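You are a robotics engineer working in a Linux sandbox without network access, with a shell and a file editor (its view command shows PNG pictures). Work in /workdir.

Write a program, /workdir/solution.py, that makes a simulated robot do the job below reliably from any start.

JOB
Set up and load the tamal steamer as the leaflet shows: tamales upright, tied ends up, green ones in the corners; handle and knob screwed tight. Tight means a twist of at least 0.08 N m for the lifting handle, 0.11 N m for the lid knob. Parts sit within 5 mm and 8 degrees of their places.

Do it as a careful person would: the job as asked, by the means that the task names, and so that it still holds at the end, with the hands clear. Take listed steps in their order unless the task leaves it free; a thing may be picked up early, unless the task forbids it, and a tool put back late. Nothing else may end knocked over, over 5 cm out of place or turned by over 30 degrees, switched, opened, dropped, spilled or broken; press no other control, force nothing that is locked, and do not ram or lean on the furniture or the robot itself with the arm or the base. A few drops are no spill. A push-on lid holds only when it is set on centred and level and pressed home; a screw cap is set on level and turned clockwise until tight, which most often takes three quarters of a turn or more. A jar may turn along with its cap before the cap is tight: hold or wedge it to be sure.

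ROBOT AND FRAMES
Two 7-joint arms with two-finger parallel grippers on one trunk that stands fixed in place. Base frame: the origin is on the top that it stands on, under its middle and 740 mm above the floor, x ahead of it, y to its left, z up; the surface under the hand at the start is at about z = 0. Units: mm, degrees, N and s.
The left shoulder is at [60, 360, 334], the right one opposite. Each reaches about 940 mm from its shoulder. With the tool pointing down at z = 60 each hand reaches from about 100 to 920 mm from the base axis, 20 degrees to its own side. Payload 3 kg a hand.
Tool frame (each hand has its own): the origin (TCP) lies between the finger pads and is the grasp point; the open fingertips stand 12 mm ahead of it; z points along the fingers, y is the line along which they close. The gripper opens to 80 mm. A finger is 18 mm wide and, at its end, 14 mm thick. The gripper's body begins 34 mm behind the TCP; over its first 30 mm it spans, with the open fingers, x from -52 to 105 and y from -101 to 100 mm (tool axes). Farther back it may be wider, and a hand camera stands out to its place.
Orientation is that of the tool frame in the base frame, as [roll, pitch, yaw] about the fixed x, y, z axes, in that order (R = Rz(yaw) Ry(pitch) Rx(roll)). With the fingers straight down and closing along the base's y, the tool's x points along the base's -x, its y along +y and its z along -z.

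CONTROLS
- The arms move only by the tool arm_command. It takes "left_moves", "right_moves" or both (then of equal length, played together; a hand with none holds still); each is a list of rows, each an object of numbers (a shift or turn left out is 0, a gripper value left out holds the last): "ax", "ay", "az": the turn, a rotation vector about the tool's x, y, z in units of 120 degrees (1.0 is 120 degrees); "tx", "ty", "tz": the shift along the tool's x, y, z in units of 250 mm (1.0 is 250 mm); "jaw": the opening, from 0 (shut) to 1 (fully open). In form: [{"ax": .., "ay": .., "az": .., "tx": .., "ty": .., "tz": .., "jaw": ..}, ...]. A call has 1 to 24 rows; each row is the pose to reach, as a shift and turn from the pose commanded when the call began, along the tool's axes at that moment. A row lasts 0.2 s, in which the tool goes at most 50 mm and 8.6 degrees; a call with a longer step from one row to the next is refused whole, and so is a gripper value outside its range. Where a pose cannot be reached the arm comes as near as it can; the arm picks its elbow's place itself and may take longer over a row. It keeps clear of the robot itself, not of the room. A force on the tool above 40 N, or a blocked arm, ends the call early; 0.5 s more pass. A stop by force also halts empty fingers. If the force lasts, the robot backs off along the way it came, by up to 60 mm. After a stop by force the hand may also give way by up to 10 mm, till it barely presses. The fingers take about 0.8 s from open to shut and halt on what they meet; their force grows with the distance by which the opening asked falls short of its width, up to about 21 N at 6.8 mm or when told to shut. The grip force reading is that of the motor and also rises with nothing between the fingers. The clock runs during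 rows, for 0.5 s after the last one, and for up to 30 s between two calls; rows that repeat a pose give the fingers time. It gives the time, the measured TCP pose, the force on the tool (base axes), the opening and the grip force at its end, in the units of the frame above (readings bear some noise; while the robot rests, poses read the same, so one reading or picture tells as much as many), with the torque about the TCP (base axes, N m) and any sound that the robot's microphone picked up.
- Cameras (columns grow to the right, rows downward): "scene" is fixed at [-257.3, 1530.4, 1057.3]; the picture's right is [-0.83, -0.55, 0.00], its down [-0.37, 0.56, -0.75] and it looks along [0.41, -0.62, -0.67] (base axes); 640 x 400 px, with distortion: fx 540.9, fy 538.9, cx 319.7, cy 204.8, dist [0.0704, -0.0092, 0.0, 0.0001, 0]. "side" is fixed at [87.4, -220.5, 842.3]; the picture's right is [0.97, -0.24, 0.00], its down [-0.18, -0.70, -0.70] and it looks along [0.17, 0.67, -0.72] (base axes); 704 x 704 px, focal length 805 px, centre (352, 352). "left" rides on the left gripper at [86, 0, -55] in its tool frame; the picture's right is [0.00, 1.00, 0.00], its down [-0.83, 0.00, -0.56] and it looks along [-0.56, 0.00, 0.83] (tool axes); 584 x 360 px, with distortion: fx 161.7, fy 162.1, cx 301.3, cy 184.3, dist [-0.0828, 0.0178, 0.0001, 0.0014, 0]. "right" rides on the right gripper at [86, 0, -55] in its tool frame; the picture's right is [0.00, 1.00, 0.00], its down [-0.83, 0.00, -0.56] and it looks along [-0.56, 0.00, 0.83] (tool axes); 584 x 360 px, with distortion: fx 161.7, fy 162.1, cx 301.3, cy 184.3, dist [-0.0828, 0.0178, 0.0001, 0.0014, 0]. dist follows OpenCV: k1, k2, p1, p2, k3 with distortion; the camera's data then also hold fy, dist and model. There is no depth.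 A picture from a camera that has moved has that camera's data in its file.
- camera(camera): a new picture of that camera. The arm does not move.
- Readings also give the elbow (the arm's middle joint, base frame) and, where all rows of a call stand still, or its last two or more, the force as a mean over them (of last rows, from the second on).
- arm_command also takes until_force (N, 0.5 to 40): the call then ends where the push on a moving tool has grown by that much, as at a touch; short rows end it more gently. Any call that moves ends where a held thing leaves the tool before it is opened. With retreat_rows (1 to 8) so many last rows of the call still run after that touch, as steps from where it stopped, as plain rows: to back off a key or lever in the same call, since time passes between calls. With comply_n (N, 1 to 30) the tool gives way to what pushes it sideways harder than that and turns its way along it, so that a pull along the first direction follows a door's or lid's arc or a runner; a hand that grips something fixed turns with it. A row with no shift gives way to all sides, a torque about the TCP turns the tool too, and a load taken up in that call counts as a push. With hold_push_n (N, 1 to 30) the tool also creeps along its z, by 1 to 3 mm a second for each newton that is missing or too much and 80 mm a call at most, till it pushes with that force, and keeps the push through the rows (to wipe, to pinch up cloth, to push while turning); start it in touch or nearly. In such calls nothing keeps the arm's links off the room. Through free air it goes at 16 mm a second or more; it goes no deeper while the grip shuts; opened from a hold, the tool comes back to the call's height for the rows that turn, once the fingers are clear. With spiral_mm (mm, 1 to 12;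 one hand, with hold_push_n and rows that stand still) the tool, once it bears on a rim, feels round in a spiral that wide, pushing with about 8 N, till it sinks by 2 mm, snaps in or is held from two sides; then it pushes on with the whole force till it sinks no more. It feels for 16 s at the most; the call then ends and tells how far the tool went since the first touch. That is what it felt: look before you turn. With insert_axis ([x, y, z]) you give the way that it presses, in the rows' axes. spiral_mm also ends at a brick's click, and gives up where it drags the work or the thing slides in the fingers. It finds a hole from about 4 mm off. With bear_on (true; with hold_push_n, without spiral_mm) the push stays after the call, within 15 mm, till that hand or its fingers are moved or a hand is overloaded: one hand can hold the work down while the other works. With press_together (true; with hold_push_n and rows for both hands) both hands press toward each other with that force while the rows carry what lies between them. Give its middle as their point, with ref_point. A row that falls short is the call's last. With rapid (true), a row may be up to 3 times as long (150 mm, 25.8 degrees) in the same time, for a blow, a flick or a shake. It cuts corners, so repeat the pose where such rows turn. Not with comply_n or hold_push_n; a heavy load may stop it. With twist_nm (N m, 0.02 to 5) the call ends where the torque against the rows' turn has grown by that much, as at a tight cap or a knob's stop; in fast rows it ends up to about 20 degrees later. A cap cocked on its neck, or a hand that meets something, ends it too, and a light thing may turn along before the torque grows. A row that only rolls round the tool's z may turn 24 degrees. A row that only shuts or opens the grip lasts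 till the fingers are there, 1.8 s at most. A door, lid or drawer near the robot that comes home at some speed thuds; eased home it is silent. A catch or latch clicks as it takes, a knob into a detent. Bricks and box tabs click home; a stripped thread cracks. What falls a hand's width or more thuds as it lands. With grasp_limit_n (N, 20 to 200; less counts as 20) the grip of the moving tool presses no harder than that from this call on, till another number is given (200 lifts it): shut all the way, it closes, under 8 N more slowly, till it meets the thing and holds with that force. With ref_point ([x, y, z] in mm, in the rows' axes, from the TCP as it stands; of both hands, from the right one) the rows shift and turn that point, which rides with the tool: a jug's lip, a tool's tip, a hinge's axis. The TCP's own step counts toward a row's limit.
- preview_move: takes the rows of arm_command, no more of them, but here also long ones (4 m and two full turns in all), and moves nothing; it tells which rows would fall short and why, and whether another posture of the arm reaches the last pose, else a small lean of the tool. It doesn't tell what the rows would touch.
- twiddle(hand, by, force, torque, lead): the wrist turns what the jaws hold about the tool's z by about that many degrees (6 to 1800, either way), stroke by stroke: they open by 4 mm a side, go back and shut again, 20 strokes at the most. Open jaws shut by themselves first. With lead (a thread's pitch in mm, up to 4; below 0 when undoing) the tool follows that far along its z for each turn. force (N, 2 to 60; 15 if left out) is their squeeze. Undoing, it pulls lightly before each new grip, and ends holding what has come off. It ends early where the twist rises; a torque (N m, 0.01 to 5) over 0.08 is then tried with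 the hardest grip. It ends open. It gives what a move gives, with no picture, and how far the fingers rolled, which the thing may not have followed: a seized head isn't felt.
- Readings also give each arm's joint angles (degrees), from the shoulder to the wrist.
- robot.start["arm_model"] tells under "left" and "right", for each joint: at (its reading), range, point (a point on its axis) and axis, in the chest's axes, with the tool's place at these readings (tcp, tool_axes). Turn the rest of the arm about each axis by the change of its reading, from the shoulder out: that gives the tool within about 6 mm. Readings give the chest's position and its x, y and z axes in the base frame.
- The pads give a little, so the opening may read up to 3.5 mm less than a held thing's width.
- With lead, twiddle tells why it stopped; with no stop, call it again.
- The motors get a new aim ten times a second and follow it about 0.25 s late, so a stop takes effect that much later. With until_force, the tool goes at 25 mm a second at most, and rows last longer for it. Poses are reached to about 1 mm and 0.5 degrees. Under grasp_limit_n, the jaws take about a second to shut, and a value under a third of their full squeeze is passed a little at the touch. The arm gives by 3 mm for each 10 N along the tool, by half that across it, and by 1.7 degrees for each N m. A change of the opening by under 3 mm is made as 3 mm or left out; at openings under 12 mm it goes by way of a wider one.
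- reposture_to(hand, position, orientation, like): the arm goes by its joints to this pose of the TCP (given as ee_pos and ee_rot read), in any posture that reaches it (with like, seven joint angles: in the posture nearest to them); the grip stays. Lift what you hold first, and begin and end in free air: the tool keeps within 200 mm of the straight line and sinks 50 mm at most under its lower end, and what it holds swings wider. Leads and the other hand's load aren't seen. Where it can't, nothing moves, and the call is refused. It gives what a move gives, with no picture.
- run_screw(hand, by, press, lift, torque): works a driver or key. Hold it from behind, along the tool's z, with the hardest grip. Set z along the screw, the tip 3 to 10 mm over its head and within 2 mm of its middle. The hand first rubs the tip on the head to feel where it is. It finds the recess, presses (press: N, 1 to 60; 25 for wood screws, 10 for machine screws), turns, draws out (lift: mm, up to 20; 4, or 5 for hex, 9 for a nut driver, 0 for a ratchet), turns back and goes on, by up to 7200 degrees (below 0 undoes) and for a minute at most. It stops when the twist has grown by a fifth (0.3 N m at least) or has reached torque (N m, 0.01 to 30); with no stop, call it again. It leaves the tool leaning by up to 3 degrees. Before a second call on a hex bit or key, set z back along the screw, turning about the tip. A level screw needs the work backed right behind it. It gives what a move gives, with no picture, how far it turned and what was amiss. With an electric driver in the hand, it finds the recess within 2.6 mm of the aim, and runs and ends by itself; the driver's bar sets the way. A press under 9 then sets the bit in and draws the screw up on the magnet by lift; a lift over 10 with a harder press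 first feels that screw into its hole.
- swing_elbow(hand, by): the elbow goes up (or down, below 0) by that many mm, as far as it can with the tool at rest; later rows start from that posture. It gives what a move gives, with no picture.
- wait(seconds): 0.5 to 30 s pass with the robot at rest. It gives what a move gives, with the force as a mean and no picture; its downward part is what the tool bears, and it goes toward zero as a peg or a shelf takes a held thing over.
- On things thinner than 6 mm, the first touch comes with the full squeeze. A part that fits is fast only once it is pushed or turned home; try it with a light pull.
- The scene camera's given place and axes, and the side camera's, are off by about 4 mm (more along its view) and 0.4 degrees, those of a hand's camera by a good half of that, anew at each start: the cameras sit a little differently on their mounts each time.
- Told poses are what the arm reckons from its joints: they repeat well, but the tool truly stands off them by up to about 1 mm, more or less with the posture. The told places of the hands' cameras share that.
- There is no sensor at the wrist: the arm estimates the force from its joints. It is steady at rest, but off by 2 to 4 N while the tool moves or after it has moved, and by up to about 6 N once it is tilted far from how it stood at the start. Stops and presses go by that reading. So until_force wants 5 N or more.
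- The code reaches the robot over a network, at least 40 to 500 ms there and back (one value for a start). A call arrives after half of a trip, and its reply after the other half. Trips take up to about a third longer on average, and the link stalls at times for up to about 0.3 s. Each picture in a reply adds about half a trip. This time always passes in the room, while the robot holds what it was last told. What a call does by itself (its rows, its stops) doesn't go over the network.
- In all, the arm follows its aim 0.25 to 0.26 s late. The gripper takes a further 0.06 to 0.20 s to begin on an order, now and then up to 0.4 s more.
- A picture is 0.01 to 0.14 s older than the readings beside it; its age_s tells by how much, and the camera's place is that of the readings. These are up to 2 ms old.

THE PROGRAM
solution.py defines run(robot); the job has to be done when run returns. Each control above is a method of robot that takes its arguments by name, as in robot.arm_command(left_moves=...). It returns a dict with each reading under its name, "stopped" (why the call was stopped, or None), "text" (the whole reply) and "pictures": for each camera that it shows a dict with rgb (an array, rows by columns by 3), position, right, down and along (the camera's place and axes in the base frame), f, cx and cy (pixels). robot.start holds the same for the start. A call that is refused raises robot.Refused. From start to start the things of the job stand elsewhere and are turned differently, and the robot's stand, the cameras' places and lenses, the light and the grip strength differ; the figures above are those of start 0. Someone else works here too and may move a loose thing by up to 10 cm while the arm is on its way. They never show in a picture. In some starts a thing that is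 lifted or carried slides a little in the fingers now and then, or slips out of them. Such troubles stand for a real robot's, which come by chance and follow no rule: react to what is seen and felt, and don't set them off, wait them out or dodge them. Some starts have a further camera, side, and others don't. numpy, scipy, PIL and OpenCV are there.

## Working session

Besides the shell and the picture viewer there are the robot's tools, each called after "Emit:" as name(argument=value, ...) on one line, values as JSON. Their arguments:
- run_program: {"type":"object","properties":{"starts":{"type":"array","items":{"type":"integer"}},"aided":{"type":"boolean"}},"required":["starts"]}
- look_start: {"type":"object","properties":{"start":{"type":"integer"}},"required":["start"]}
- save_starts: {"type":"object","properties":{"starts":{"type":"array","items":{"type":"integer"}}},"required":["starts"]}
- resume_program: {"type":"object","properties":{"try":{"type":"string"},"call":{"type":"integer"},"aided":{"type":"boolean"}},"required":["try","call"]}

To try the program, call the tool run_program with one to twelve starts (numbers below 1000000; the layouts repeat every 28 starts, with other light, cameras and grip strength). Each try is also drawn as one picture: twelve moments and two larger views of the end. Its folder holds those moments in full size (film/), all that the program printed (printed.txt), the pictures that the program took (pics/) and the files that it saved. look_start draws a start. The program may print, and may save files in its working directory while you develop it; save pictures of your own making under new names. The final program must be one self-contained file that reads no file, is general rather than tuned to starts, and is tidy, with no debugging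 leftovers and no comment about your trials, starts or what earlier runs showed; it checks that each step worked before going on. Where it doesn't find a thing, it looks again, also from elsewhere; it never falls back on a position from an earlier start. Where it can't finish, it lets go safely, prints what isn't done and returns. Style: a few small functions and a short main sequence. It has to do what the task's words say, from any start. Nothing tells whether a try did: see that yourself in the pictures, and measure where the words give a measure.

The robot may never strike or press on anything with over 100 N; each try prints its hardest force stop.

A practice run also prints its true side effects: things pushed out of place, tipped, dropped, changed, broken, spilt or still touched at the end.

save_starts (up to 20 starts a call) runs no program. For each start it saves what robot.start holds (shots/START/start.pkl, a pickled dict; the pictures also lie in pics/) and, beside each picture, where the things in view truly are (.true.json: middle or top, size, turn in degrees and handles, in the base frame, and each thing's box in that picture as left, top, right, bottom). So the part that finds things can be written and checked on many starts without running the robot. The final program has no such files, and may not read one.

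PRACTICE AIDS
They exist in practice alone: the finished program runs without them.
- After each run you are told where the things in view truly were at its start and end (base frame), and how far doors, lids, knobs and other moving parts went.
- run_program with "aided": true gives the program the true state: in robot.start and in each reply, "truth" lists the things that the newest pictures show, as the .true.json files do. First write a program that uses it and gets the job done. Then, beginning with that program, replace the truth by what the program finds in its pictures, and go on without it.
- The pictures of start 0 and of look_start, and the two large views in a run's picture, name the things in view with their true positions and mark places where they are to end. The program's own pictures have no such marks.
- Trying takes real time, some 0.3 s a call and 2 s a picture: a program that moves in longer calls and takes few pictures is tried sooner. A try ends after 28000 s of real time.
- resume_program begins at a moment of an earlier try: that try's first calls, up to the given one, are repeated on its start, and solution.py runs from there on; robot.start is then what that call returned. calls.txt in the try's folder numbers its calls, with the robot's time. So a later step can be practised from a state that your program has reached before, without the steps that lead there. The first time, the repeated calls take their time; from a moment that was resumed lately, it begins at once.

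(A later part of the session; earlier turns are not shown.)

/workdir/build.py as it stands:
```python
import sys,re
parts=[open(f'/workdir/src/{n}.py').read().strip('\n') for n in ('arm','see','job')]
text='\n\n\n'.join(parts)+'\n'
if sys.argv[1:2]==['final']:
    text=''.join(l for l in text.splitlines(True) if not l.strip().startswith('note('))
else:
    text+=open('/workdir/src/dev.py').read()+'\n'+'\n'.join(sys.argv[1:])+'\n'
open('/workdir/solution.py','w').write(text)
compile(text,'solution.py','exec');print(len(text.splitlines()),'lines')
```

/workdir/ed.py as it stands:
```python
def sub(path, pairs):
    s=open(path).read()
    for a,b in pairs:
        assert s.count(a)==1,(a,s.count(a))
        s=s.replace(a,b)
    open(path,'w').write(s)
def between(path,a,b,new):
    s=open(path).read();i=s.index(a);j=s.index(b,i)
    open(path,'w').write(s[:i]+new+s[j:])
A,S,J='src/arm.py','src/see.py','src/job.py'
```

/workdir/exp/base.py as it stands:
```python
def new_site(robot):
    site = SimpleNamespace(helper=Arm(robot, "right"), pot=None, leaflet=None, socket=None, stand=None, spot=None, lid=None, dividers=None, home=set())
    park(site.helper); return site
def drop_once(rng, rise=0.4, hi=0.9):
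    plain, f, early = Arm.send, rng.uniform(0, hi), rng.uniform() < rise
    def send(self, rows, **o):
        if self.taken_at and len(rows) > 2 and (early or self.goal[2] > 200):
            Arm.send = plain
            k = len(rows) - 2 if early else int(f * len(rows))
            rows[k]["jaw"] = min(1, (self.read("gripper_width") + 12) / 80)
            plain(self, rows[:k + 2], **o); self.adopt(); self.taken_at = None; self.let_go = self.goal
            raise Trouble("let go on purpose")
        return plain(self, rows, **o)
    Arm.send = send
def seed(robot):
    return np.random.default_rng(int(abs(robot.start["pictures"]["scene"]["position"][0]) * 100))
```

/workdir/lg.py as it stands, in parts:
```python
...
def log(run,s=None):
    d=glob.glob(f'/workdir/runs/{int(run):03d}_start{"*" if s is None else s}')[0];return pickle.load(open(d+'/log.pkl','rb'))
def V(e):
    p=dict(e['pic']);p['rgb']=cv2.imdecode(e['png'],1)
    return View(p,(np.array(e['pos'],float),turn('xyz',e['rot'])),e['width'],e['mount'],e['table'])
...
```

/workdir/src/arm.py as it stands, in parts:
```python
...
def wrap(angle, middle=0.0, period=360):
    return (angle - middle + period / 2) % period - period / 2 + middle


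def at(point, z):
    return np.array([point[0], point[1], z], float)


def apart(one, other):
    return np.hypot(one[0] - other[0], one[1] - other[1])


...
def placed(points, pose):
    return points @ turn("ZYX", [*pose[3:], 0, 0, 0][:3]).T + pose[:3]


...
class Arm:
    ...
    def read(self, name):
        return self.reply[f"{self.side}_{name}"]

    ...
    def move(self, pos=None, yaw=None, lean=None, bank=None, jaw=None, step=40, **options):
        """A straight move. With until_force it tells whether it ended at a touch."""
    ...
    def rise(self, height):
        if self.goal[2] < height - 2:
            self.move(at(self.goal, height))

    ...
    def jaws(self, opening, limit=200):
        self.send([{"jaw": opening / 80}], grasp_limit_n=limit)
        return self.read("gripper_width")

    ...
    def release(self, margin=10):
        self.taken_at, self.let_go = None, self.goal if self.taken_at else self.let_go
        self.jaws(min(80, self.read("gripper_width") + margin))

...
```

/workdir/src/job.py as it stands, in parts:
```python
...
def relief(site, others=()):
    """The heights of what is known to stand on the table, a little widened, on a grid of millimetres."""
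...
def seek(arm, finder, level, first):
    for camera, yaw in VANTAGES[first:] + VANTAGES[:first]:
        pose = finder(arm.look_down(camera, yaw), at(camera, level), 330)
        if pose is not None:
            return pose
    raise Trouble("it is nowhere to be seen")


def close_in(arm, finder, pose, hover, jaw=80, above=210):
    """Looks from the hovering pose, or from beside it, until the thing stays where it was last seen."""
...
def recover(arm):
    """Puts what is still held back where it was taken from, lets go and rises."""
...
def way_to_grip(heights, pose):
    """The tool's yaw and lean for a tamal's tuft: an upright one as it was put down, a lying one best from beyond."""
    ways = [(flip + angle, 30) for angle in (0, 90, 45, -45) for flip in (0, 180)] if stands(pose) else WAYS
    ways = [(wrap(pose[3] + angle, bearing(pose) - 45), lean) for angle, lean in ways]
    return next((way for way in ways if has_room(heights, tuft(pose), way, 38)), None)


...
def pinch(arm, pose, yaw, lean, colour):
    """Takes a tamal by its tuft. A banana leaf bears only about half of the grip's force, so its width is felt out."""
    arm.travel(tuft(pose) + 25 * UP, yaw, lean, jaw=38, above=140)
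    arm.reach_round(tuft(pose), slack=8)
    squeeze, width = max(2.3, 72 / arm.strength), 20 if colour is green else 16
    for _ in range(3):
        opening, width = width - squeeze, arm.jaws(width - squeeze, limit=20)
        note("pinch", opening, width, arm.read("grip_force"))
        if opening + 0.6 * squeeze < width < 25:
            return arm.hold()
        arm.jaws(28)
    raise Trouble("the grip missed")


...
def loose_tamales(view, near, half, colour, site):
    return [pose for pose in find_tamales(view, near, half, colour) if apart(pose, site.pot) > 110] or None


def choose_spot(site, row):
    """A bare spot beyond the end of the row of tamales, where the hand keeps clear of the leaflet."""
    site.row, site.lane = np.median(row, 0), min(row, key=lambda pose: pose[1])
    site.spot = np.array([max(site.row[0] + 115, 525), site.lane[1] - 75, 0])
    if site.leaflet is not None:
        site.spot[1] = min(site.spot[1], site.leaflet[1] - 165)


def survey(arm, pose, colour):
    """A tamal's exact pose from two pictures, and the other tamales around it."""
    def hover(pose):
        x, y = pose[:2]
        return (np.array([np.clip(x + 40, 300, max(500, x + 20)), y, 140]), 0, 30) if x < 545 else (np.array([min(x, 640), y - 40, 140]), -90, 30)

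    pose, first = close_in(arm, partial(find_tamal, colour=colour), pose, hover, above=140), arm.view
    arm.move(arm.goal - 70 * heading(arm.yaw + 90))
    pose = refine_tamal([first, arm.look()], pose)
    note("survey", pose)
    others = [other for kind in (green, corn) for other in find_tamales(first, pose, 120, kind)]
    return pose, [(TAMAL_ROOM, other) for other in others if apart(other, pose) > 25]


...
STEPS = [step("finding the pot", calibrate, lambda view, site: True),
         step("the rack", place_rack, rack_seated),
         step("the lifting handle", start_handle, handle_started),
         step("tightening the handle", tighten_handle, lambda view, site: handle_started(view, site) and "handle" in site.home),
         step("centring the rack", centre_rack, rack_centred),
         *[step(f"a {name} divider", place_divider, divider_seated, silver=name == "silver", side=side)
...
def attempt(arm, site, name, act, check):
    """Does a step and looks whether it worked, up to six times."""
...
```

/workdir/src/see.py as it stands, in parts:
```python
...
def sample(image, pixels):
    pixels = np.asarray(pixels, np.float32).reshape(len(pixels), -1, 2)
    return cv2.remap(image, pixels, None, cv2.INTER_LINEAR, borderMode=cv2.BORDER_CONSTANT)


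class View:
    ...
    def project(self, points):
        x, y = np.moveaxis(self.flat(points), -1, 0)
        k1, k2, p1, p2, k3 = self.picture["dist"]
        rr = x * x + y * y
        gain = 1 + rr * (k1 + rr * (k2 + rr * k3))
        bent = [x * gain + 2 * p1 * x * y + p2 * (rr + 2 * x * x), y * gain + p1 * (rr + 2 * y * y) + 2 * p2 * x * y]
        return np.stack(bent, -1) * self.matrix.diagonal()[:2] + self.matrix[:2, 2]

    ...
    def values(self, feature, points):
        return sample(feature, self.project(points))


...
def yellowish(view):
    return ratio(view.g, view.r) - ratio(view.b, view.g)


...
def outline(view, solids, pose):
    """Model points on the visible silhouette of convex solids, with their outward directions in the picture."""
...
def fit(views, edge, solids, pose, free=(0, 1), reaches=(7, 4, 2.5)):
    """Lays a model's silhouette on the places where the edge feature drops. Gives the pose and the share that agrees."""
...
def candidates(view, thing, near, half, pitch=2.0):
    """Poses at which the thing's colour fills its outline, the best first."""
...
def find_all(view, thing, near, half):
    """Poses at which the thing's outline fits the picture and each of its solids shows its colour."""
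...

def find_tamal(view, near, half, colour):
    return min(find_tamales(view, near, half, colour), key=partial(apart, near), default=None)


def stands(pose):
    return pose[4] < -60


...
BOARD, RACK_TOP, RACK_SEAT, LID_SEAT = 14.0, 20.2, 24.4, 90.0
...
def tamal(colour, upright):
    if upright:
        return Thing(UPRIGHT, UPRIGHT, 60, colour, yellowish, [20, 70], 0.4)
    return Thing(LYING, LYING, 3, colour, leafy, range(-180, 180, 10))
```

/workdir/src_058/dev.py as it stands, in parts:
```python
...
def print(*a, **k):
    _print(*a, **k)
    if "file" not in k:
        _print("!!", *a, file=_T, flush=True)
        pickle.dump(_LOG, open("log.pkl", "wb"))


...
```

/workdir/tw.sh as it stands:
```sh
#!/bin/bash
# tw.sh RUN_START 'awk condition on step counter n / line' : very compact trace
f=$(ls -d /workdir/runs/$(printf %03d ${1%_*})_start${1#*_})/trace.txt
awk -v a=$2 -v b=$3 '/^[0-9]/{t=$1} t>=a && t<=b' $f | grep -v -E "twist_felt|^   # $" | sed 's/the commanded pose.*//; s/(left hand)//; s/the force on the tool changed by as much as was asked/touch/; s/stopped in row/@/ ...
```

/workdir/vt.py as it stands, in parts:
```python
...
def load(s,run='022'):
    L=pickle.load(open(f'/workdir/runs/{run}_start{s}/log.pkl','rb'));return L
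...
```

```bash
cd /workdir && for d in runs/05[5-9]_* runs/06[0-3]_*; do [ -f $d/trace.txt ] || continue; s=$(grep -m1 "jaws<take" $d/trace.txt >/dev/null; grep "jaws<take" $d/trace.txt | awk '{for(i=1;i<=NF;i++) if($i=="w" && $(i+1)<8) print $(i+2)}' | tail -1); p=$(awk '/^== a green/{g=1} /^== a corn/{g=0} g && /# pinch/{printf "%.1f/%.0f%s ", $4-$3, $5, ($3<17.3?"*":"")}' $d/trace.txt); [ -n "$p" ] && echo "$(basename $d) S$s $p"; done | cut -c1-170
```

```text
059_start100 S27.9 2.8/10 2.8/11 2.3/9 2.0/7 2.0/11 2.8/11 2.8/14 2.5/10 2.8/11 
059_start101 S22.5 3.5/10* 3.8/12* 3.5/12* 3.8/11* 3.8/11* 3.8/12* 3.5/10* 3.8/12* 
059_start102 S23.0 3.8/11* 3.4/12* 3.6/13* 3.6/12* 3.6/11* 3.4/11* 0.4/0* 0.3/0* -0.0/0* 3.8/11* 3.6/11* 
059_start103 S41.9 2.3/20 2.0/16 0.3/0 -0.6/0* 0.0/0* 2.0/16 2.6/21 2.6/16 2.3/19 2.0/17 2.0/13 
059_start104 S36.1 2.6/13 2.6/14 2.6/10 2.6/11 2.6/11 2.5/13 2.6/13 2.6/14 
059_start105 S22.4 2.6/10* 2.6/9* 3.1/11* 2.6/12* 2.6/10* 2.6/11* 3.1/11* 2.9/13* 
059_start106 S22.6 3.1/13* 3.1/14* 2.3/12* 2.7/12* 2.7/13* 2.7/11* 3.1/13* 3.1/13* 3.1/14* 
059_start107 S24.9 2.7/14* 3.0/15* 3.0/16* 3.0/14* 3.0/16* 3.0/15* 3.0/16* 3.0/15* 
059_start108 S28.9 3.0/14 3.0/14 2.5/14 3.0/15 2.5/13 3.0/15 2.5/14 3.0/14 
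059_start109 S39.0 2.5/12 2.0/14 2.1/13 2.5/11 2.2/11 1.9/11 1.9/13 2.1/10 
059_start110 S44.3 2.5/11 2.6/12 2.3/12 2.6/13 2.3/12 2.7/13 2.5/11 2.7/13 
059_start111 S42.1 2.3/12 2.3/13 2.3/11 2.3/11 -0.2/0 0.3/0* -0.7/0* 2.5/14 2.5/11 2.6/12 2.3/13 
063_start0 S21.0 3.5/12* 3.8/11* 3.8/11* 3.8/12* 3.8/12* 3.5/11* 3.8/12* 3.5/11* 3.5/12* 
063_start10 S33.1 2.3/11 2.6/11 2.6/12 2.6/12 2.9/10 2.6/12 2.3/11 2.6/13 10.1/18 2.3/9 2.0/10 8.1/18 2.9/10 2.0/8 3.2/14 
063_start13 S41.5 2.0/11 1.5/13 1.5/12 2.0/15 2.0/15 1.5/14 1.5/12 1.7/13 1.7/15 
063_start2 S43.0 2.4/12 2.0/10 2.0/11 2.4/12 2.4/12 -0.4/0 0.6/0* -0.7/0* 2.4/12 2.7/13 2.4/11 2.7/12 2.7/12 
063_start3 S38.2 1.4/12 1.5/12 2.0/14 1.9/15 1.4/11 1.3/11 2.1/14* 1.7/13 1.5/13 1.3/10 1.9/13* 1.1/8 1.8/13* 1.3/12 2.0/14* 
063_start6 S40.8 1.7/14 2.0/17 2.0/15 2.5/16 2.0/14 2.0/16 
```

```bash
cd /workdir && cat > /tmp/p.py <<'EOF'
from ed import *
sub(J,[('''    pose, first = close_in(arm, partial(find_tamal, colour=colour), pose, hover, above=140), arm.view
''','''    def nearest(view, near, half):
        return min(loose_tamales(view, near, half, colour, site) or [], key=partial(apart, near), default=None)

    pose, first = close_in(arm, nearest, pose, hover, above=140), arm.view
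'''),("def survey(arm, pose, colour):","def survey(arm, site, pose, colour):"),("survey(arm, pose, colour)\n        way","survey(arm, site, pose, colour)\n        way")])
between(S,"def find_tamal(view","def stands(","")
EOF
PYTHONPATH=. python3 /tmp/p.py; cat > exp/e24.py <<'EOF'
def _run(robot):
    arm = Arm(robot, "left"); site = new_site(robot)
    for k in (0, 1): attempt(arm, site, *STEPS[k])
    row = sorted(seek(arm, partial(loose_tamales, colour=green, site=site), BOARD, 1), key=lambda p: p[1]); choose_spot(site, row)
    print("strength", arm.strength, "pot", site.pot.round())
    for k, pose in enumerate(row):
        try:
            pose, others = survey(arm, site, pose, green)
            way = way_to_grip(relief(site, others), pose)
            if way is None: print(3 - k, "skipped"); continue
            pinch(arm, pose, *way, green)
            if k < 2:
                arm.move(at(arm.goal, 118), step=15); arm.move(at(site.spot, 118) + [0, -70 * k, 0], -90)
                if k: arm.move(lean=-45); arm.move(at(arm.goal, 220))
                arm.release(20); print("leaf", 3 - k, "dropped", k)
            else:
                out = []
                for n in range(3):
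                    arm.jaws(28); o = 20 - max(2.3, 72 / arm.strength) - (1.2 if k == 2 else 2.2)
                    out.append((round(o, 1), arm.jaws(o, limit=20), arm.read("grip_force")))
                arm.release(20); print("leaf", 3 - k, out)
            arm.rise(200)
        except Trouble as t:
            print(k, t); recover(arm)
EOF
python3 build.py "$(cat exp/base.py exp/e24.py)"
```

```text
1546 lines
```

Emit:
run_program(starts=[3,13,6,0])

```text
start 3: the program ran to its end; ended at 167 s after 112 calls; force stops 0; side effects: ts leaf0 broken; ts leaf1 broken; picture: runs/067_start3/film.png
truly, at the start (base frame, mm): tamal steamer pot middle [356.0, 555.0, 49.0], turned -88.0 degrees; steaming rack middle [220.0, 939.0, 25.0], turned -105.0 degrees; silver divider middle [340.0, 734.0, 33.0], turned 0.0 degrees; red divider middle [340.0, 802.0, 33.0], turned 0.0 degrees; silver divider middle [340.0, 700.0, 33.0], turned 0.0 degrees; red divider middle [340.0, 768.0, 33.0], turned 0.0 degrees; banana-leaf tamal middle [409.0, 369.0, 28.0], turned -95.0 degrees; banana-leaf tamal middle [407.0, 304.0, 28.0], turned -90.0 degrees; banana-leaf tamal middle [405.0, 231.0, 28.0], turned -93.0 degrees; banana-leaf tamal middle [403.0, 165.0, 28.0], turned -88.0 degrees; corn-husk tamal middle [274.0, 378.0, 28.0], turned -89.0 degrees; corn-husk tamal middle [272.0, 304.0, 28.0], turned -94.0 degrees; corn-husk tamal middle [270.0, 237.0, 28.0], turned -91.0 degrees; corn-husk tamal middle [268.0, 163.0, 28.0], turned -96.0 degrees; domed steamer lid middle [449.0, 933.0, 34.0], turned -95.0 degrees; lifting handle middle [195.0, 780.0, 39.0], turned -90.0 degrees
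truly, at the end (base frame, mm): tamal steamer pot middle [356.0, 555.0, 49.0], turned -88.0 degrees; steaming rack middle [354.0, 553.0, 29.0], turned -105.0 degrees; silver divider middle [340.0, 734.0, 33.0], turned 0.0 degrees; red divider middle [340.0, 802.0, 33.0], turned 0.0 degrees; silver divider middle [340.0, 700.0, 33.0], turned 0.0 degrees; red divider middle [340.0, 768.0, 33.0], turned 0.0 degrees; banana-leaf tamal middle [408.0, 370.0, 28.0], turned -97.0 degrees; banana-leaf tamal middle [407.0, 303.0, 28.0], turned -89.0 degrees; banana-leaf tamal middle [659.0, -42.0, 14.0], turned 113.0 degrees; banana-leaf tamal middle [525.0, 120.0, 14.0], turned 176.0 degrees; corn-husk tamal middle [274.0, 378.0, 28.0], turned -89.0 degrees; corn-husk tamal middle [272.0, 304.0, 28.0], turned -94.0 degrees; corn-husk tamal middle [270.0, 237.0, 28.0], turned -91.0 degrees; corn-husk tamal middle [268.0, 163.0, 28.0], turned -96.0 degrees; domed steamer lid middle [449.0, 933.0, 34.0], turned -95.0 degrees; lifting handle middle [195.0, 780.0, 39.0], turned -90.0 degrees
strength 38.7 pot [355. 554.   0.   3.]
leaf 3 dropped 0
leaf 2 dropped 1
leaf 1 [(16.5, 18.6, 14.3), (16.5, 18.6, 13.4), (16.5, 18.6, 13.2)]
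leaf 0 [(15.5, 17.9, 15.4), (15.5, 17.8, 14.7), (15.5, 17.8, 14.5)]

start 13: the program ran to its end; ended at 187 s after 109 calls; force stops 0; side effects: ts leaf0 broken; picture: runs/067_start13/film.png
truly, at the start (base frame, mm): tamal steamer pot middle [299.0, 569.0, 49.0], turned -91.0 degrees; steaming rack middle [129.0, 919.0, 25.0], turned -81.0 degrees; silver divider middle [340.0, 734.0, 33.0], turned 0.0 degrees; red divider middle [340.0, 802.0, 33.0], turned 0.0 degrees; silver divider middle [340.0, 700.0, 33.0], turned 0.0 degrees; red divider middle [340.0, 768.0, 33.0], turned 0.0 degrees; banana-leaf tamal middle [367.0, 365.0, 28.0], turned -102.0 degrees; banana-leaf tamal middle [357.0, 300.0, 28.0], turned -97.0 degrees; banana-leaf tamal middle [346.0, 228.0, 28.0], turned -100.0 degrees; banana-leaf tamal middle [336.0, 163.0, 28.0], turned -95.0 degrees; corn-husk tamal middle [235.0, 391.0, 28.0], turned -96.0 degrees; corn-husk tamal middle [223.0, 317.0, 28.0], turned -101.0 degrees; corn-husk tamal middle [213.0, 251.0, 28.0], turned -98.0 degrees; corn-husk tamal middle [201.0, 177.0, 28.0], turned -103.0 degrees; domed steamer lid middle [561.0, 933.0, 34.0], turned -64.0 degrees; lifting handle middle [195.0, 780.0, 39.0], turned -90.0 degrees
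truly, at the end (base frame, mm): tamal steamer pot middle [299.0, 569.0, 49.0], turned -91.0 degrees; steaming rack middle [300.0, 571.0, 29.0], turned -79.0 degrees; silver divider middle [340.0, 734.0, 33.0], turned 0.0 degrees; red divider middle [340.0, 802.0, 33.0], turned 0.0 degrees; silver divider middle [340.0, 700.0, 33.0], turned 0.0 degrees; red divider middle [340.0, 768.0, 33.0], turned 0.0 degrees; banana-leaf tamal middle [367.0, 366.0, 28.0], turned -103.0 degrees; banana-leaf tamal middle [327.0, 237.0, 28.0], turned -100.0 degrees; banana-leaf tamal middle [443.0, 102.0, 14.0], turned -69.0 degrees; banana-leaf tamal middle [543.0, 102.0, 14.0], turned -137.0 degrees; corn-husk tamal middle [235.0, 391.0, 28.0], turned -96.0 degrees; corn-husk tamal middle [223.0, 317.0, 28.0], turned -101.0 degrees; corn-husk tamal middle [213.0, 251.0, 28.0], turned -98.0 degrees; corn-husk tamal middle [201.0, 177.0, 28.0], turned -103.0 degrees; domed steamer lid middle [561.0, 933.0, 34.0], turned -64.0 degrees; lifting handle middle [195.0, 780.0, 39.0], turned -90.0 degrees
strength 41.2 pot [299. 570.   0.  -2.]
leaf 3 dropped 0
leaf 2 dropped 1
2 the grip missed
leaf 0 [(15.5, 18.4, 17.8), (15.5, 18.1, 18.1), (15.5, 18.1, 18.3)]

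start 6: the program ran to its end; ended at 219 s after 109 calls; force stops 0; side effects: none; picture: runs/067_start6/film.png
truly, at the start (base frame, mm): tamal steamer pot middle [354.0, 587.0, 49.0], turned -90.0 degrees; steaming rack middle [268.0, 967.0, 25.0], turned -70.0 degrees; silver divider middle [340.0, 734.0, 33.0], turned 0.0 degrees; red divider middle [340.0, 802.0, 33.0], turned 0.0 degrees; silver divider middle [340.0, 700.0, 33.0], turned 0.0 degrees; red divider middle [340.0, 768.0, 33.0], turned 0.0 degrees; banana-leaf tamal middle [411.0, 335.0, 28.0], turned -115.0 degrees; banana-leaf tamal middle [386.0, 274.0, 28.0], turned -110.0 degrees; banana-leaf tamal middle [359.0, 207.0, 28.0], turned -113.0 degrees; banana-leaf tamal middle [334.0, 146.0, 28.0], turned -108.0 degrees; corn-husk tamal middle [288.0, 391.0, 28.0], turned -109.0 degrees; corn-husk tamal middle [260.0, 322.0, 28.0], turned -114.0 degrees; corn-husk tamal middle [234.0, 259.0, 28.0], turned -111.0 degrees; corn-husk tamal middle [206.0, 191.0, 28.0], turned -116.0 degrees; domed steamer lid middle [490.0, 952.0, 34.0], turned -97.0 degrees; lifting handle middle [195.0, 780.0, 39.0], turned -90.0 degrees
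truly, at the end (base frame, mm): tamal steamer pot middle [354.0, 587.0, 49.0], turned -90.0 degrees; steaming rack middle [354.0, 584.0, 29.0], turned -70.0 degrees; silver divider middle [340.0, 734.0, 33.0], turned 0.0 degrees; red divider middle [340.0, 802.0, 33.0], turned 0.0 degrees; silver divider middle [340.0, 700.0, 33.0], turned 0.0 degrees; red divider middle [340.0, 768.0, 33.0], turned 0.0 degrees; banana-leaf tamal middle [410.0, 334.0, 28.0], turned -115.0 degrees; banana-leaf tamal middle [386.0, 274.0, 28.0], turned -111.0 degrees; banana-leaf tamal middle [589.0, -35.0, 14.0], turned -122.0 degrees; banana-leaf tamal middle [525.0, 114.0, 14.0], turned -179.0 degrees; corn-husk tamal middle [288.0, 391.0, 28.0], turned -109.0 degrees; corn-husk tamal middle [260.0, 322.0, 28.0], turned -114.0 degrees; corn-husk tamal middle [234.0, 259.0, 28.0], turned -111.0 degrees; corn-husk tamal middle [206.0, 191.0, 28.0], turned -116.0 degrees; domed steamer lid middle [490.0, 952.0, 34.0], turned -97.0 degrees; lifting handle middle [195.0, 780.0, 39.0], turned -90.0 degrees
strength 40.5 pot [355. 587.   0.   0.]
leaf 3 dropped 0
leaf 2 dropped 1
leaf 1 [(16.5, 19.0, 16.9), (16.5, 18.7, 17.3), (16.5, 18.7, 17.3)]
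leaf 0 [(15.5, 18.7, 17.4), (15.5, 18.7, 18.9), (15.5, 18.5, 17.7)]

start 0: the program ran to its end; ended at 191 s after 113 calls; force stops 0; side effects: none; picture: runs/067_start0/film.png
truly, at the start (base frame, mm): tamal steamer pot middle [358.0, 552.0, 49.0], turned -101.0 degrees; steaming rack middle [178.0, 944.0, 25.0], turned -111.0 degrees; silver divider middle [340.0, 734.0, 33.0], turned 0.0 degrees; red divider middle [340.0, 802.0, 33.0], turned 0.0 degrees; silver divider middle [340.0, 700.0, 33.0], turned 0.0 degrees; red divider middle [340.0, 768.0, 33.0], turned 0.0 degrees; banana-leaf tamal middle [378.0, 365.0, 28.0], turned -93.0 degrees; banana-leaf tamal middle [379.0, 300.0, 28.0], turned -88.0 degrees; banana-leaf tamal middle [380.0, 227.0, 28.0], turned -91.0 degrees; banana-leaf tamal middle [380.0, 161.0, 28.0], turned -86.0 degrees; corn-husk tamal middle [243.0, 369.0, 28.0], turned -87.0 degrees; corn-husk tamal middle [244.0, 295.0, 28.0], turned -92.0 degrees; corn-husk tamal middle [245.0, 228.0, 28.0], turned -89.0 degrees; corn-husk tamal middle [245.0, 153.0, 28.0], turned -94.0 degrees; domed steamer lid middle [491.0, 951.0, 34.0], turned -107.0 degrees; lifting handle middle [195.0, 780.0, 39.0], turned -90.0 degrees
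truly, at the end (base frame, mm): tamal steamer pot middle [358.0, 552.0, 49.0], turned -101.0 degrees; steaming rack middle [359.0, 553.0, 29.0], turned -110.0 degrees; silver divider middle [340.0, 734.0, 33.0], turned 0.0 degrees; red divider middle [340.0, 802.0, 33.0], turned 0.0 degrees; silver divider middle [340.0, 700.0, 33.0], turned 0.0 degrees; red divider middle [340.0, 768.0, 33.0], turned 0.0 degrees; banana-leaf tamal middle [378.0, 366.0, 28.0], turned -93.0 degrees; banana-leaf tamal middle [378.0, 301.0, 28.0], turned -88.0 degrees; banana-leaf tamal middle [414.0, 12.0, 24.0], turned 13.0 degrees; banana-leaf tamal middle [523.0, 127.0, 14.0], turned 177.0 degrees; corn-husk tamal middle [243.0, 369.0, 28.0], turned -87.0 degrees; corn-husk tamal middle [244.0, 295.0, 28.0], turned -92.0 degrees; corn-husk tamal middle [245.0, 228.0, 28.0], turned -89.0 degrees; corn-husk tamal middle [245.0, 153.0, 28.0], turned -94.0 degrees; domed steamer lid middle [491.0, 951.0, 34.0], turned -107.0 degrees; lifting handle middle [195.0, 780.0, 39.0], turned -90.0 degrees
strength 21.2 pot [358. 552.   0. -11.]
leaf 3 dropped 0
leaf 2 dropped 1
leaf 1 [(15.4, 19.7, 13.3), (15.4, 19.7, 11.7), (15.4, 19.4, 13.3)]
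leaf 0 [(14.4, 19.0, 15.1), (14.4, 18.7, 11.5), (14.4, 19.0, 12.3)]
```

```bash
cd /workdir && cat > /tmp/p.py <<'EOF'
from ed import *
sub(J,[("max(2.3, 72 / arm.strength)","max(2.15, 72 / arm.strength)"),("        if opening + 0.6 * squeeze < width < 25:\n",'        if opening + 0.6 < width < 25 and arm.read("grip_force") > 6:\n')])
EOF
PYTHONPATH=. python3 /tmp/p.py; ./tw.sh 63_3 680 705 | head; grep -n "# survey\|# way\|^!! T" runs/063_start3/trace.txt | sed -n 28,70p | cut -c1-110
```

```text
   look 72
   # pot [355, 553, 0, 2]
   # tuft 1.0
== a corn tamal {'colour': 'corn', 'cell': array([-4.80000000e+01,  5.87830464e-15]), 'axis': 180}
683 l send n1 340,591,209.7 y90 l34 F -0,-1,0.2 w 79.5 0.1
686 l send n12 520,260,267.2 y-0 l34 F 0,0,0.1 w 79.5 0.0
   look 73
690 l send n13 640,180,141.1 y-90 l30 F -1,1,0.8 w 79.5 0.0
   look 74
   # close [707, 189, 49, -90, -90, 0]
580:   # survey [267.24, 161.28, 27.41, -5.66, 1.12, 0.0]
581:   # way (np.float64(-5.66191537721474), 30) 2
606:   # survey [524.96, 75.19, 47.38, -90.0, -90.0, 0.0]
607:   # way (np.float64(-90.0), 30) 0
614:!! Trouble with a corn tamal: let go on purpose 5.
632:   # survey [532.56, 74.04, 48.94, -90.0, -90.0, 0.0]
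633:   # way (np.float64(-89.99999999999999), 30) 0
661:   # survey [269.93, 235.24, 27.67, -0.57, 2.04, 0.0]
662:   # way (np.float64(-0.5704131391613743), 30) 2
687:   # survey [526.02, 74.73, 48.37, -90.0, -90.0, 0.0]
688:   # way (np.float64(-90.00000000000001), 30) 0
715:   # survey [271.72, 302.42, 28.81, -3.92, 1.57, 0.0]
716:   # way (np.float64(-3.9192395525111294), 30) 1
741:   # survey [528.03, 73.72, 47.45, -90.0, -90.0, 0.0]
742:   # way (np.float64(-90.00000000000001), 30) 0
774:   # survey [633.53, 218.87, 51.89, -90.0, -90.0, 0.0]
775:   # way None 2
803:   # survey [697.54, 187.83, 55.37, -90.0, -90.0, 0.0]
804:   # way None 0
805:!! Trouble with a corn tamal: the hand has no room at the tamal.
827:   # survey [704.24, 225.14, 35.98, -90.0, -90.0, 0.0]
828:   # way None 1
829:!! Trouble with a corn tamal: the hand has no room at the tamal.
861:!! Trouble with a corn tamal: it was lost from sight.
880:   # survey [274.19, 376.98, 28.07, 1.18, 1.67, 0.0]
881:   # way None 0
897:   # survey [266.69, 366.44, 27.55, -41.62, 1.86, 0.0]
898:   # way (np.float64(-41.62341118999451), 30) 0
923:   # survey [524.98, 73.56, 47.64, -90.0, -90.0, 0.0]
924:   # way (np.float64(-90.0), 30) 0
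```

```bash
cd /workdir && cat lg.py | head -40; grep -n "look" runs/063_start3/trace.txt | awk -F: '$1>750 && $1<865' | tr '\n' ' '; python3 lg.py 63_3 73 74 75
```

```text
import pickle,glob,numpy as np,cv2,sys
exec(open('/workdir/src/arm.py').read());exec(open('/workdir/src/see.py').read())
note=print
exec(open('/workdir/src/job.py').read())
from mont import mont
np.set_printoptions(suppress=True,precision=2,linewidth=200)
def log(run,s=None):
    d=glob.glob(f'/workdir/runs/{int(run):03d}_start{"*" if s is None else s}')[0];return pickle.load(open(d+'/log.pkl','rb'))
def V(e):
    p=dict(e['pic']);p['rgb']=cv2.imdecode(e['png'],1)
    return View(p,(np.array(e['pos'],float),turn('xyz',e['rot'])),e['width'],e['mount'],e['table'])
def img(v,scale=1.5): return cv2.resize(np.ascontiguousarray(v.picture['rgb'][:,:,::-1]),None,fx=scale,fy=scale,interpolation=cv2.INTER_CUBIC)
def tr(e,n): return sorted([t for t in e['truth'] if n in t['name']],key=lambda t:t['centre'][1])
def rect(v,c,half,pitch):
    ch=[v.plan(np.float32(np.asarray(v.picture['rgb'])[:,:,k]),np.array(c,float),half,pitch)[0] for k in (2,1,0)]
    return np.uint8(np.clip(np.dstack(ch),0,255))
def draw(v,solids,pose,scale=3,pad=25,crop=True):
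    im=img(v,scale);p,n=outline(v,solids,pose);px=v.project(placed(p,pose))
    for q in px[::2]: cv2.circle(im,tuple(np.int32(np.round((q+.5)*scale-.5))),1,(0,255,255),-1)
    if crop and len(px):
        lo=np.maximum(px.min(0)-pad,0)*scale;hi=(px.max(0)+pad)*scale
        im=im[int(lo[1]):int(hi[1]),int(lo[0]):int(hi[0])]
    return im
if __name__=='__main__':
    run,s=sys.argv[1].split('_');L=log(run,s);ks=[int(k) for k in sys.argv[2:]]
    mont([img(V(L[k]),1.5 if len(ks)<3 else 1) for k in ks],'v/a.png',1 if len(ks)<3 else 2)
756:929 l straighten_elbow<look_down n4 357.1,506.3,269.7 y92 l30 F 0.1,-0.3,-1.9 T 0.02 w 31.7 0.0 q -4,-28,-34,152,12,68,54 757:932 l travel<look_down n3 354.8,609.5,210.1 y90 l34 F 0.3,0.2,-1.0 T -0.01 w 80.0 0.2 q -36,-2,-14,139,22,71,28 758:933 l travel<look_down n1 354.5,609.8,175.9 y90 l34 F -0.1,0.8,-0.3 T -0.03 w 80.0 0.0 q -35,2,-14,140,24,67,25 759:   look 105 763:934 l travel<look_down n1 355.7,609.5,210.0 y90 l34 F 0.3,-0.5,-1.2 T -0.26 w 80.0 0.2 q -35,-2,-14,139,22,71,28 764:938 l travel<look_down n12 520.5,259.8,266.4 y0 l34 F 0.6,1.5,-0.1 T -0.11 w 80.0 0.0 q -4,12,14,111,3,90,11 765:   look 106 767:   look 107 770:   look 108 773:   look 109 784:   look 110 787:   look 111 790:   look 112 793:   look 113 796:   look 114 799:   look 115 802:   look 116 809:971 l travel<look_down n3 449.4,143.1,235.3 y-90 l30 F -0.2,1.1,0.6 T -0.1 w 80.0 0.1 q 7,1,31,132,-26,69,-38 810:976 l travel<look_down n24 359.5,591.0,210.8 y83 l34 F 0.6,-1.5,-0.7 T -0.06 w 80.0 0.0 q -34,-2,-13,140,20,72,26 811:977 l travel<look_down n1 356.1,609.3,210.2 y90 l34 F 0.1,-1.1,0.4 T -0.06 w 80.0 0.0 q -35,-2,-14,139,22,71,28 812:978 l travel<look_down n1 355.4,609.0,176.2 y90 l34 F -0.3,-0.3,-0.2 T 0.0 w 80.0 0.1 q -35,2,-14,140,24,67,25 813:   look 117 816:979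 l travel<look_down n1 355.4,608.7,210.5 y90 l34 F 1.3,0.3,-0.6 T -0.28 w 80.0 0.1 q -35,-2,-15,139,22,71,28 817:982 l travel<look_down n12 520.3,259.2,265.7 y0 l34 F 0.0,0.4,-0.7 T -0.17 w 80.0 0.0 q -9,12,20,111,2,90,12 818:   look 118 820:   look 119 823:   look 120 826:   look 121 833:993 l travel<look_down n3 449.9,175.2,235.5 y-90 l30 F 0.6,0.0,0.2 T -0.02 w 80.0 0.2 q 2,-3,33,136,-25,66,-42 834:999 l travel<look_down n24 344.4,574.7,212.4 y83 l34 F 0.0,-0.8,-0.8 T 0.05 w 80.0 0.0 q -37,-6,-9,144,19,71,26 835:999 l travel<look_down n1 340.2,591.2,210.2 y90 l34 F 0.1,-0.8,0.0 T -0.01 w 80.0 0.1 q -39,-6,-11,144,22,70,28 836:1000 l travel<look_down n1 340.5,591.5,176.7 y90 l34 F -0.6,0.0,0.8 T -0.01 w 80.0 0.0 q -38,-1,-11,144,24,66,25 837:   look 122 840:1001 l travel<look_down n1 340.8,591.3,210.5 y90 l34 F -1.2,0.1,-1.2 T -0.03 w 80.0 0.0 q -39,-6,-11,144,22,70,28 841:1005 l travel<look_down n12 520.4,261.3,266.2 y0 l34 F -0.1,0.4,-0.7 T -0.27 w 80.0 0.0 q -12,13,23,112,2,90,12 842:   look 123 844:   look 124 847:   look 125 850:   look 126 853:   look 127 856:   look 128 859:   look 129 
```

View /workdir/v/a.png

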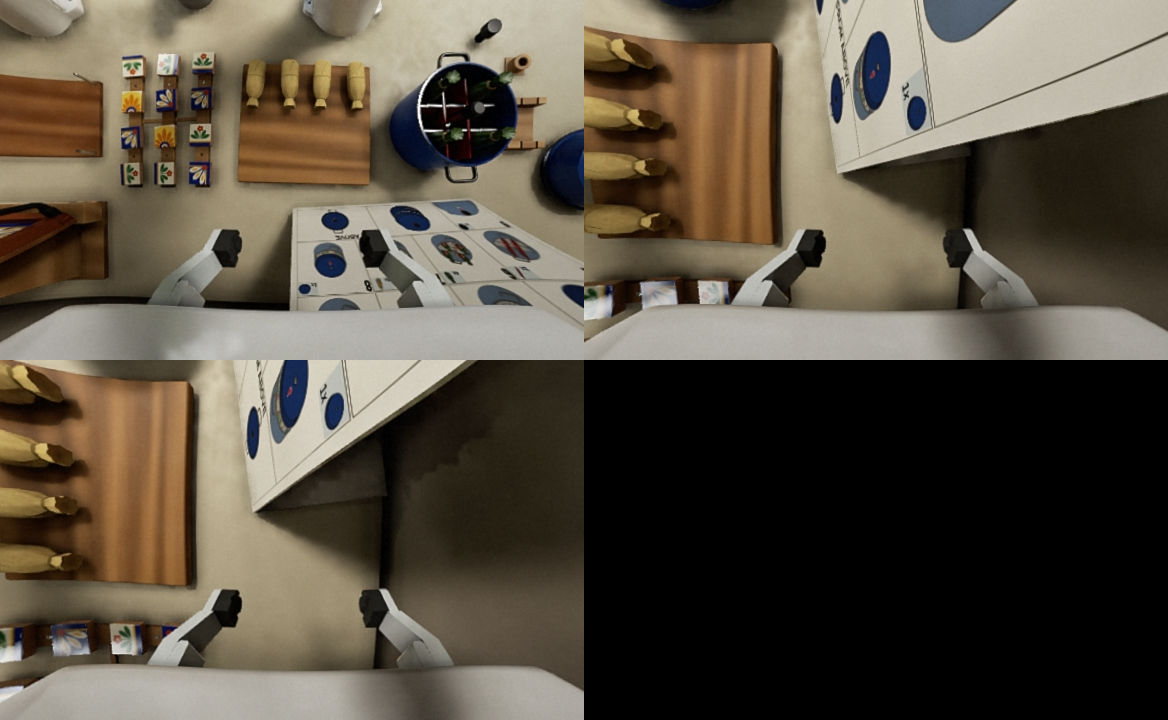

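```bash
cd /workdir && nproc && cat > g6.py <<'EOF'
from lg import *
from multiprocessing import Pool
import os
def job(d):
    out=[]
    try: L=pickle.load(open(d+'/log.pkl','rb'))
    except Exception: return out
    for k,e in enumerate(L):
        if 'tamal' not in e['step'] or e['tag'] not in('look_down','close_in'): continue
        if e['tag']=='look_down' and abs(wrap(e['rot'][2]+180-90))<20: continue
        colour=corn if 'corn' in e['step'] else green
        v=V(e); near,half=(at(v.place,0),330) if e['tag']=='look_down' else (at(e['pos'],0),150)
        lying=find_all(v,tamal(colour,False),at(near,24),half+40)
        th=tamal(colour,True); col=colour(v); yy=yellowish(v)
        for g in candidates(v,th,near,half):
            p,ag=fit([v],th.edge,th.solids,g,(0,1,3))
            fil=min(v.values(col,placed((s+s.mean(0))/2,p)).mean() for s in th.solids)
            if ag>0.4 and fil>0.55:
                pts,n=outline(v,th.solids,p);px=v.project(placed(pts,p))
                d_=(sample(yy,px-2*n)-sample(yy,px+2*n))[:,0]; o=sample(col,px+3*n).mean()
                out.append((os.path.basename(d),k,e['tag'],colour.__name__,p.round(),round(ag,2),round(float(fil),2),round(float(np.median(d_)),2),round(float(o),2),round(min([apart(p,q) for q in lying]+[999]))))
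    return out
if __name__=='__main__':
    ds=[d for r in ('059','063','058','060','061','062') for d in sorted(glob.glob(f'runs/{r}_*'))]
    R=sum(Pool(4).map(job,ds,1),[]);pickle.dump(R,open('up.pkl','wb'));print(len(R))
EOF
OMP_NUM_THREADS=1 timeout 570 python3 g6.py
```

```text
2
1531
```

```bash
cd /workdir && cat > g7.py <<'EOF'
import pickle,numpy as np
R=pickle.load(open('up.pkl','rb'))
for col in('corn','green'):
    S=[r for r in R if r[3]==col]
    spot=[r for r in S if r[2]=='close_in' and r[4][0]>500 and r[4][1]<140 and r[9]>65]
    a=np.array([r[5:9] for r in spot]);print(col,'spot',len(a));print(np.percentile(a,[0,1,5,50,95,100],axis=0).round(2))
    print(' worst',[(r[0],r[1],r[4][:2].tolist(),r[5:9]) for r in sorted(spot,key=lambda r:r[7])[:5]])
    O=[r for r in S if r[9]>65 and not any(r is s for s in spot)]
    print(' others',len(O))
    for r in sorted(O,key=lambda r:r[7])[::max(1,len(O)//32)]: print('  ',r[0],r[1],r[2][:5],r[4][:2].tolist(),*r[5:])
EOF
python3 g7.py
```

```text
corn spot 145
[[0.68 0.99 0.12 0.  ]
 [0.7  0.99 0.13 0.  ]
 [0.73 1.   0.13 0.  ]
 [0.85 1.   0.15 0.01]
 [0.93 1.   0.17 0.09]
 [0.97 1.   0.18 0.14]]
 worst [('063_start10', 146, [523.0, 103.0], (np.float64(0.71), 1.0, 0.12, 0.14)), ('059_start100', 107, [525.0, 93.0], (np.float64(0.86), 1.0, 0.13, 0.07)), ('059_start100', 115, [525.0, 92.0], (np.float64(0.88), 1.0, 0.13, 0.07)), ('059_start100', 127, [525.0, 93.0], (np.float64(0.86), 1.0, 0.13, 0.06)), ('059_start100', 138, [526.0, 92.0], (np.float64(0.83), 1.0, 0.13, 0.05))]
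 others 146
   063_start10 142 look_ [239.0, 588.0] 0.57 0.56 -0.02 0.17 249
   063_start3 90 look_ [287.0, 581.0] 0.59 0.61 -0.01 0.17 203
   059_start105 98 close [295.0, 505.0] 0.54 0.63 0.01 0.33 150
   063_start3 107 close [708.0, 191.0] 0.58 0.79 0.01 0.44 999
   063_start3 112 close [704.0, 190.0] 0.46 0.67 0.01 0.3 999
   059_start107 93 close [316.0, 542.0] 0.59 0.71 0.02 0.26 156
   059_start108 129 look_ [303.0, 534.0] 0.61 0.64 0.02 0.17 999
   063_start3 107 close [632.0, 221.0] 0.61 0.83 0.02 0.25 999
   063_start3 127 close [711.0, 176.0] 0.46 0.74 0.02 0.38 999
   059_start108 111 look_ [316.0, 504.0] 0.54 0.79 0.03 0.29 999
   063_start2 106 close [309.0, 544.0] 0.5 0.61 0.03 0.24 174
   063_start3 119 close [701.0, 216.0] 0.41 0.83 0.03 0.33 999
   059_start104 89 look_ [300.0, 526.0] 0.68 0.63 0.04 0.05 137
   059_start108 129 look_ [404.0, 419.0] 0.42 0.71 0.04 0.33 999
   059_start105 96 look_ [267.0, 507.0] 0.51 0.66 0.05 0.28 143
   059_start108 104 look_ [319.0, 486.0] 0.7 0.9 0.05 0.21 999
   059_start108 131 look_ [388.0, 419.0] 0.53 1.0 0.05 0.45 999
   063_start3 106 look_ [692.0, 205.0] 0.45 0.65 0.05 0.29 455
   063_start3 123 look_ [647.0, 211.0] 0.55 0.64 0.05 0.29 410
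   059_start108 123 look_ [325.0, 600.0] 0.85 1.0 0.06 0.52 999
   059_start102 96 close [322.0, 529.0] 0.6 0.74 0.07 0.35 177
   059_start108 118 close [300.0, 536.0] 0.51 0.63 0.07 0.32 138
   063_start0 106 close [444.0, 311.0] 0.67 1.0 0.07 0.15 999
   059_start108 131 look_ [315.0, 533.0] 0.67 0.81 0.08 0.07 999
   059_start108 98 look_ [523.0, 77.0] 0.45 1.0 0.1 0.11 999
   063_start10 124 look_ [524.0, 116.0] 0.56 1.0 0.1 0.18 285
   063_start0 93 look_ [523.0, 93.0] 0.64 1.0 0.11 0.08 349
   063_start3 131 look_ [345.0, 525.0] 0.59 0.59 0.12 0.05 164
   059_start108 117 look_ [277.0, 573.0] 0.48 0.93 0.14 0.39 999
   059_start108 113 close [306.0, 537.0] 0.54 0.62 0.15 0.25 133
   063_start0 105 look_ [444.0, 312.0] 0.93 0.99 0.15 0.16 212
   059_start108 112 look_ [314.0, 553.0] 0.68 0.71 0.16 0.07 137
   059_start108 112 look_ [264.0, 593.0] 0.63 0.64 0.17 0.25 200
   059_start108 138 look_ [315.0, 535.0] 0.82 0.82 0.18 0.03 124
   059_start102 93 look_ [292.0, 534.0] 0.54 0.65 0.2 0.06 158
   059_start108 131 look_ [264.0, 593.0] 0.67 0.74 0.24 0.23 999
   059_start108 130 look_ [269.0, 558.0] 0.86 0.82 0.33 0.23 999
green spot 144
[[0.74 0.95 0.12 0.  ]
 [0.8  0.97 0.21 0.  ]
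 [0.83 1.   0.26 0.  ]
 [0.92 1.   0.41 0.  ]
 [0.97 1.   0.58 0.  ]
 [1.   1.   0.61 0.02]]
 worst [('059_start103', 38, [527.0, 104.0], (np.float64(0.83), 1.0, 0.12, 0.0)), ('059_start103', 58, [528.0, 104.0], (np.float64(0.89), 1.0, 0.2, 0.0)), ('059_start103', 66, [526.0, 104.0], (np.float64(0.95), 1.0, 0.23, 0.0)), ('059_start100', 87, [525.0, 94.0], (np.float64(0.9), 1.0, 0.24, 0.0)), ('059_start108', 59, [524.0, 70.0], (np.float64(0.88), 1.0, 0.24, 0.0))]
 others 40
   063_start10 111 look_ [355.0, 428.0] 0.5 0.9 0.09 0.22 999
   063_start0 62 look_ [399.0, 350.0] 0.53 0.67 0.1 0.25 270
   063_start10 100 close [269.0, 606.0] 0.79 1.0 0.12 0.44 149
   063_start10 106 close [356.0, 599.0] 0.67 0.6 0.13 0.4 999
   063_start10 104 close [267.0, 477.0] 0.63 0.62 0.14 0.24 999
   063_start10 105 close [357.0, 599.0] 0.55 0.61 0.14 0.36 172
   063_start10 113 close [253.0, 523.0] 0.53 0.82 0.17 0.36 999
   063_start10 90 close [359.0, 432.0] 0.65 0.99 0.18 0.18 71
   063_start10 99 close [365.0, 595.0] 0.56 0.84 0.19 0.33 174
   063_start10 98 close [266.0, 479.0] 0.48 0.71 0.22 0.2 999
   059_start100 94 close [291.0, 523.0] 0.46 0.77 0.24 0.22 178
   063_start10 99 close [268.0, 602.0] 0.75 1.0 0.26 0.59 146
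   059_start111 61 close [276.0, 531.0] 0.59 0.85 0.27 0.14 172
   063_start10 100 close [360.0, 598.0] 0.52 0.74 0.27 0.35 172
   059_start100 92 close [291.0, 526.0] 0.55 0.75 0.31 0.13 172
   063_start3 63 look_ [290.0, 529.0] 0.54 0.64 0.34 0.0 285
   063_start10 87 close [366.0, 456.0] 0.58 0.82 0.39 0.24 84
   063_start10 89 close [367.0, 457.0] 0.66 0.77 0.41 0.24 98
   063_start10 105 close [267.0, 600.0] 0.87 1.0 0.42 0.37 143
   059_start110 56 look_ [230.0, 553.0] 0.62 0.74 0.44 0.09 236
   063_start10 98 close [263.0, 511.0] 0.57 0.87 0.44 0.17 999
   063_start3 59 look_ [289.0, 534.0] 0.54 0.73 0.45 0.0 203
   063_start10 104 close [264.0, 502.0] 0.58 1.0 0.47 0.19 999
   063_start3 56 close [386.0, 436.0] 0.77 1.0 0.48 0.1 74
   063_start10 111 look_ [256.0, 541.0] 0.58 0.76 0.52 0.04 999
   063_start10 106 close [267.0, 604.0] 0.89 1.0 0.53 0.16 999
   063_start10 106 close [263.0, 502.0] 0.65 0.92 0.58 0.17 999
   059_start111 60 look_ [268.0, 533.0] 0.53 0.75 0.62 0.0 175
   063_start10 112 close [364.0, 444.0] 0.86 1.0 0.62 0.1 179
   063_start10 113 close [365.0, 445.0] 0.72 1.0 0.64 0.11 999
   063_start10 98 close [270.0, 612.0] 0.75 1.0 0.68 0.16 999
   063_start10 111 look_ [364.0, 459.0] 0.69 0.7 0.69 0.12 999
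   063_start13 40 look_ [522.0, 90.0] 0.95 1.0 0.69 0.0 225
   063_start2 72 look_ [520.0, 124.0] 0.93 0.95 0.73 0.0 573
   063_start10 104 close [268.0, 609.0] 0.73 1.0 0.75 0.12 999
   063_start3 55 look_ [388.0, 438.0] 0.67 0.94 0.81 0.0 72
   063_start10 110 look_ [257.0, 475.0] 0.57 0.63 1.0 0.0 999
   063_start10 110 look_ [260.0, 495.0] 0.74 0.89 1.03 0.0 999
   063_start10 110 look_ [263.0, 592.0] 0.81 1.0 1.11 0.03 999
   063_start10 110 look_ [371.0, 585.0] 0.77 0.77 1.2 0.1 999
```

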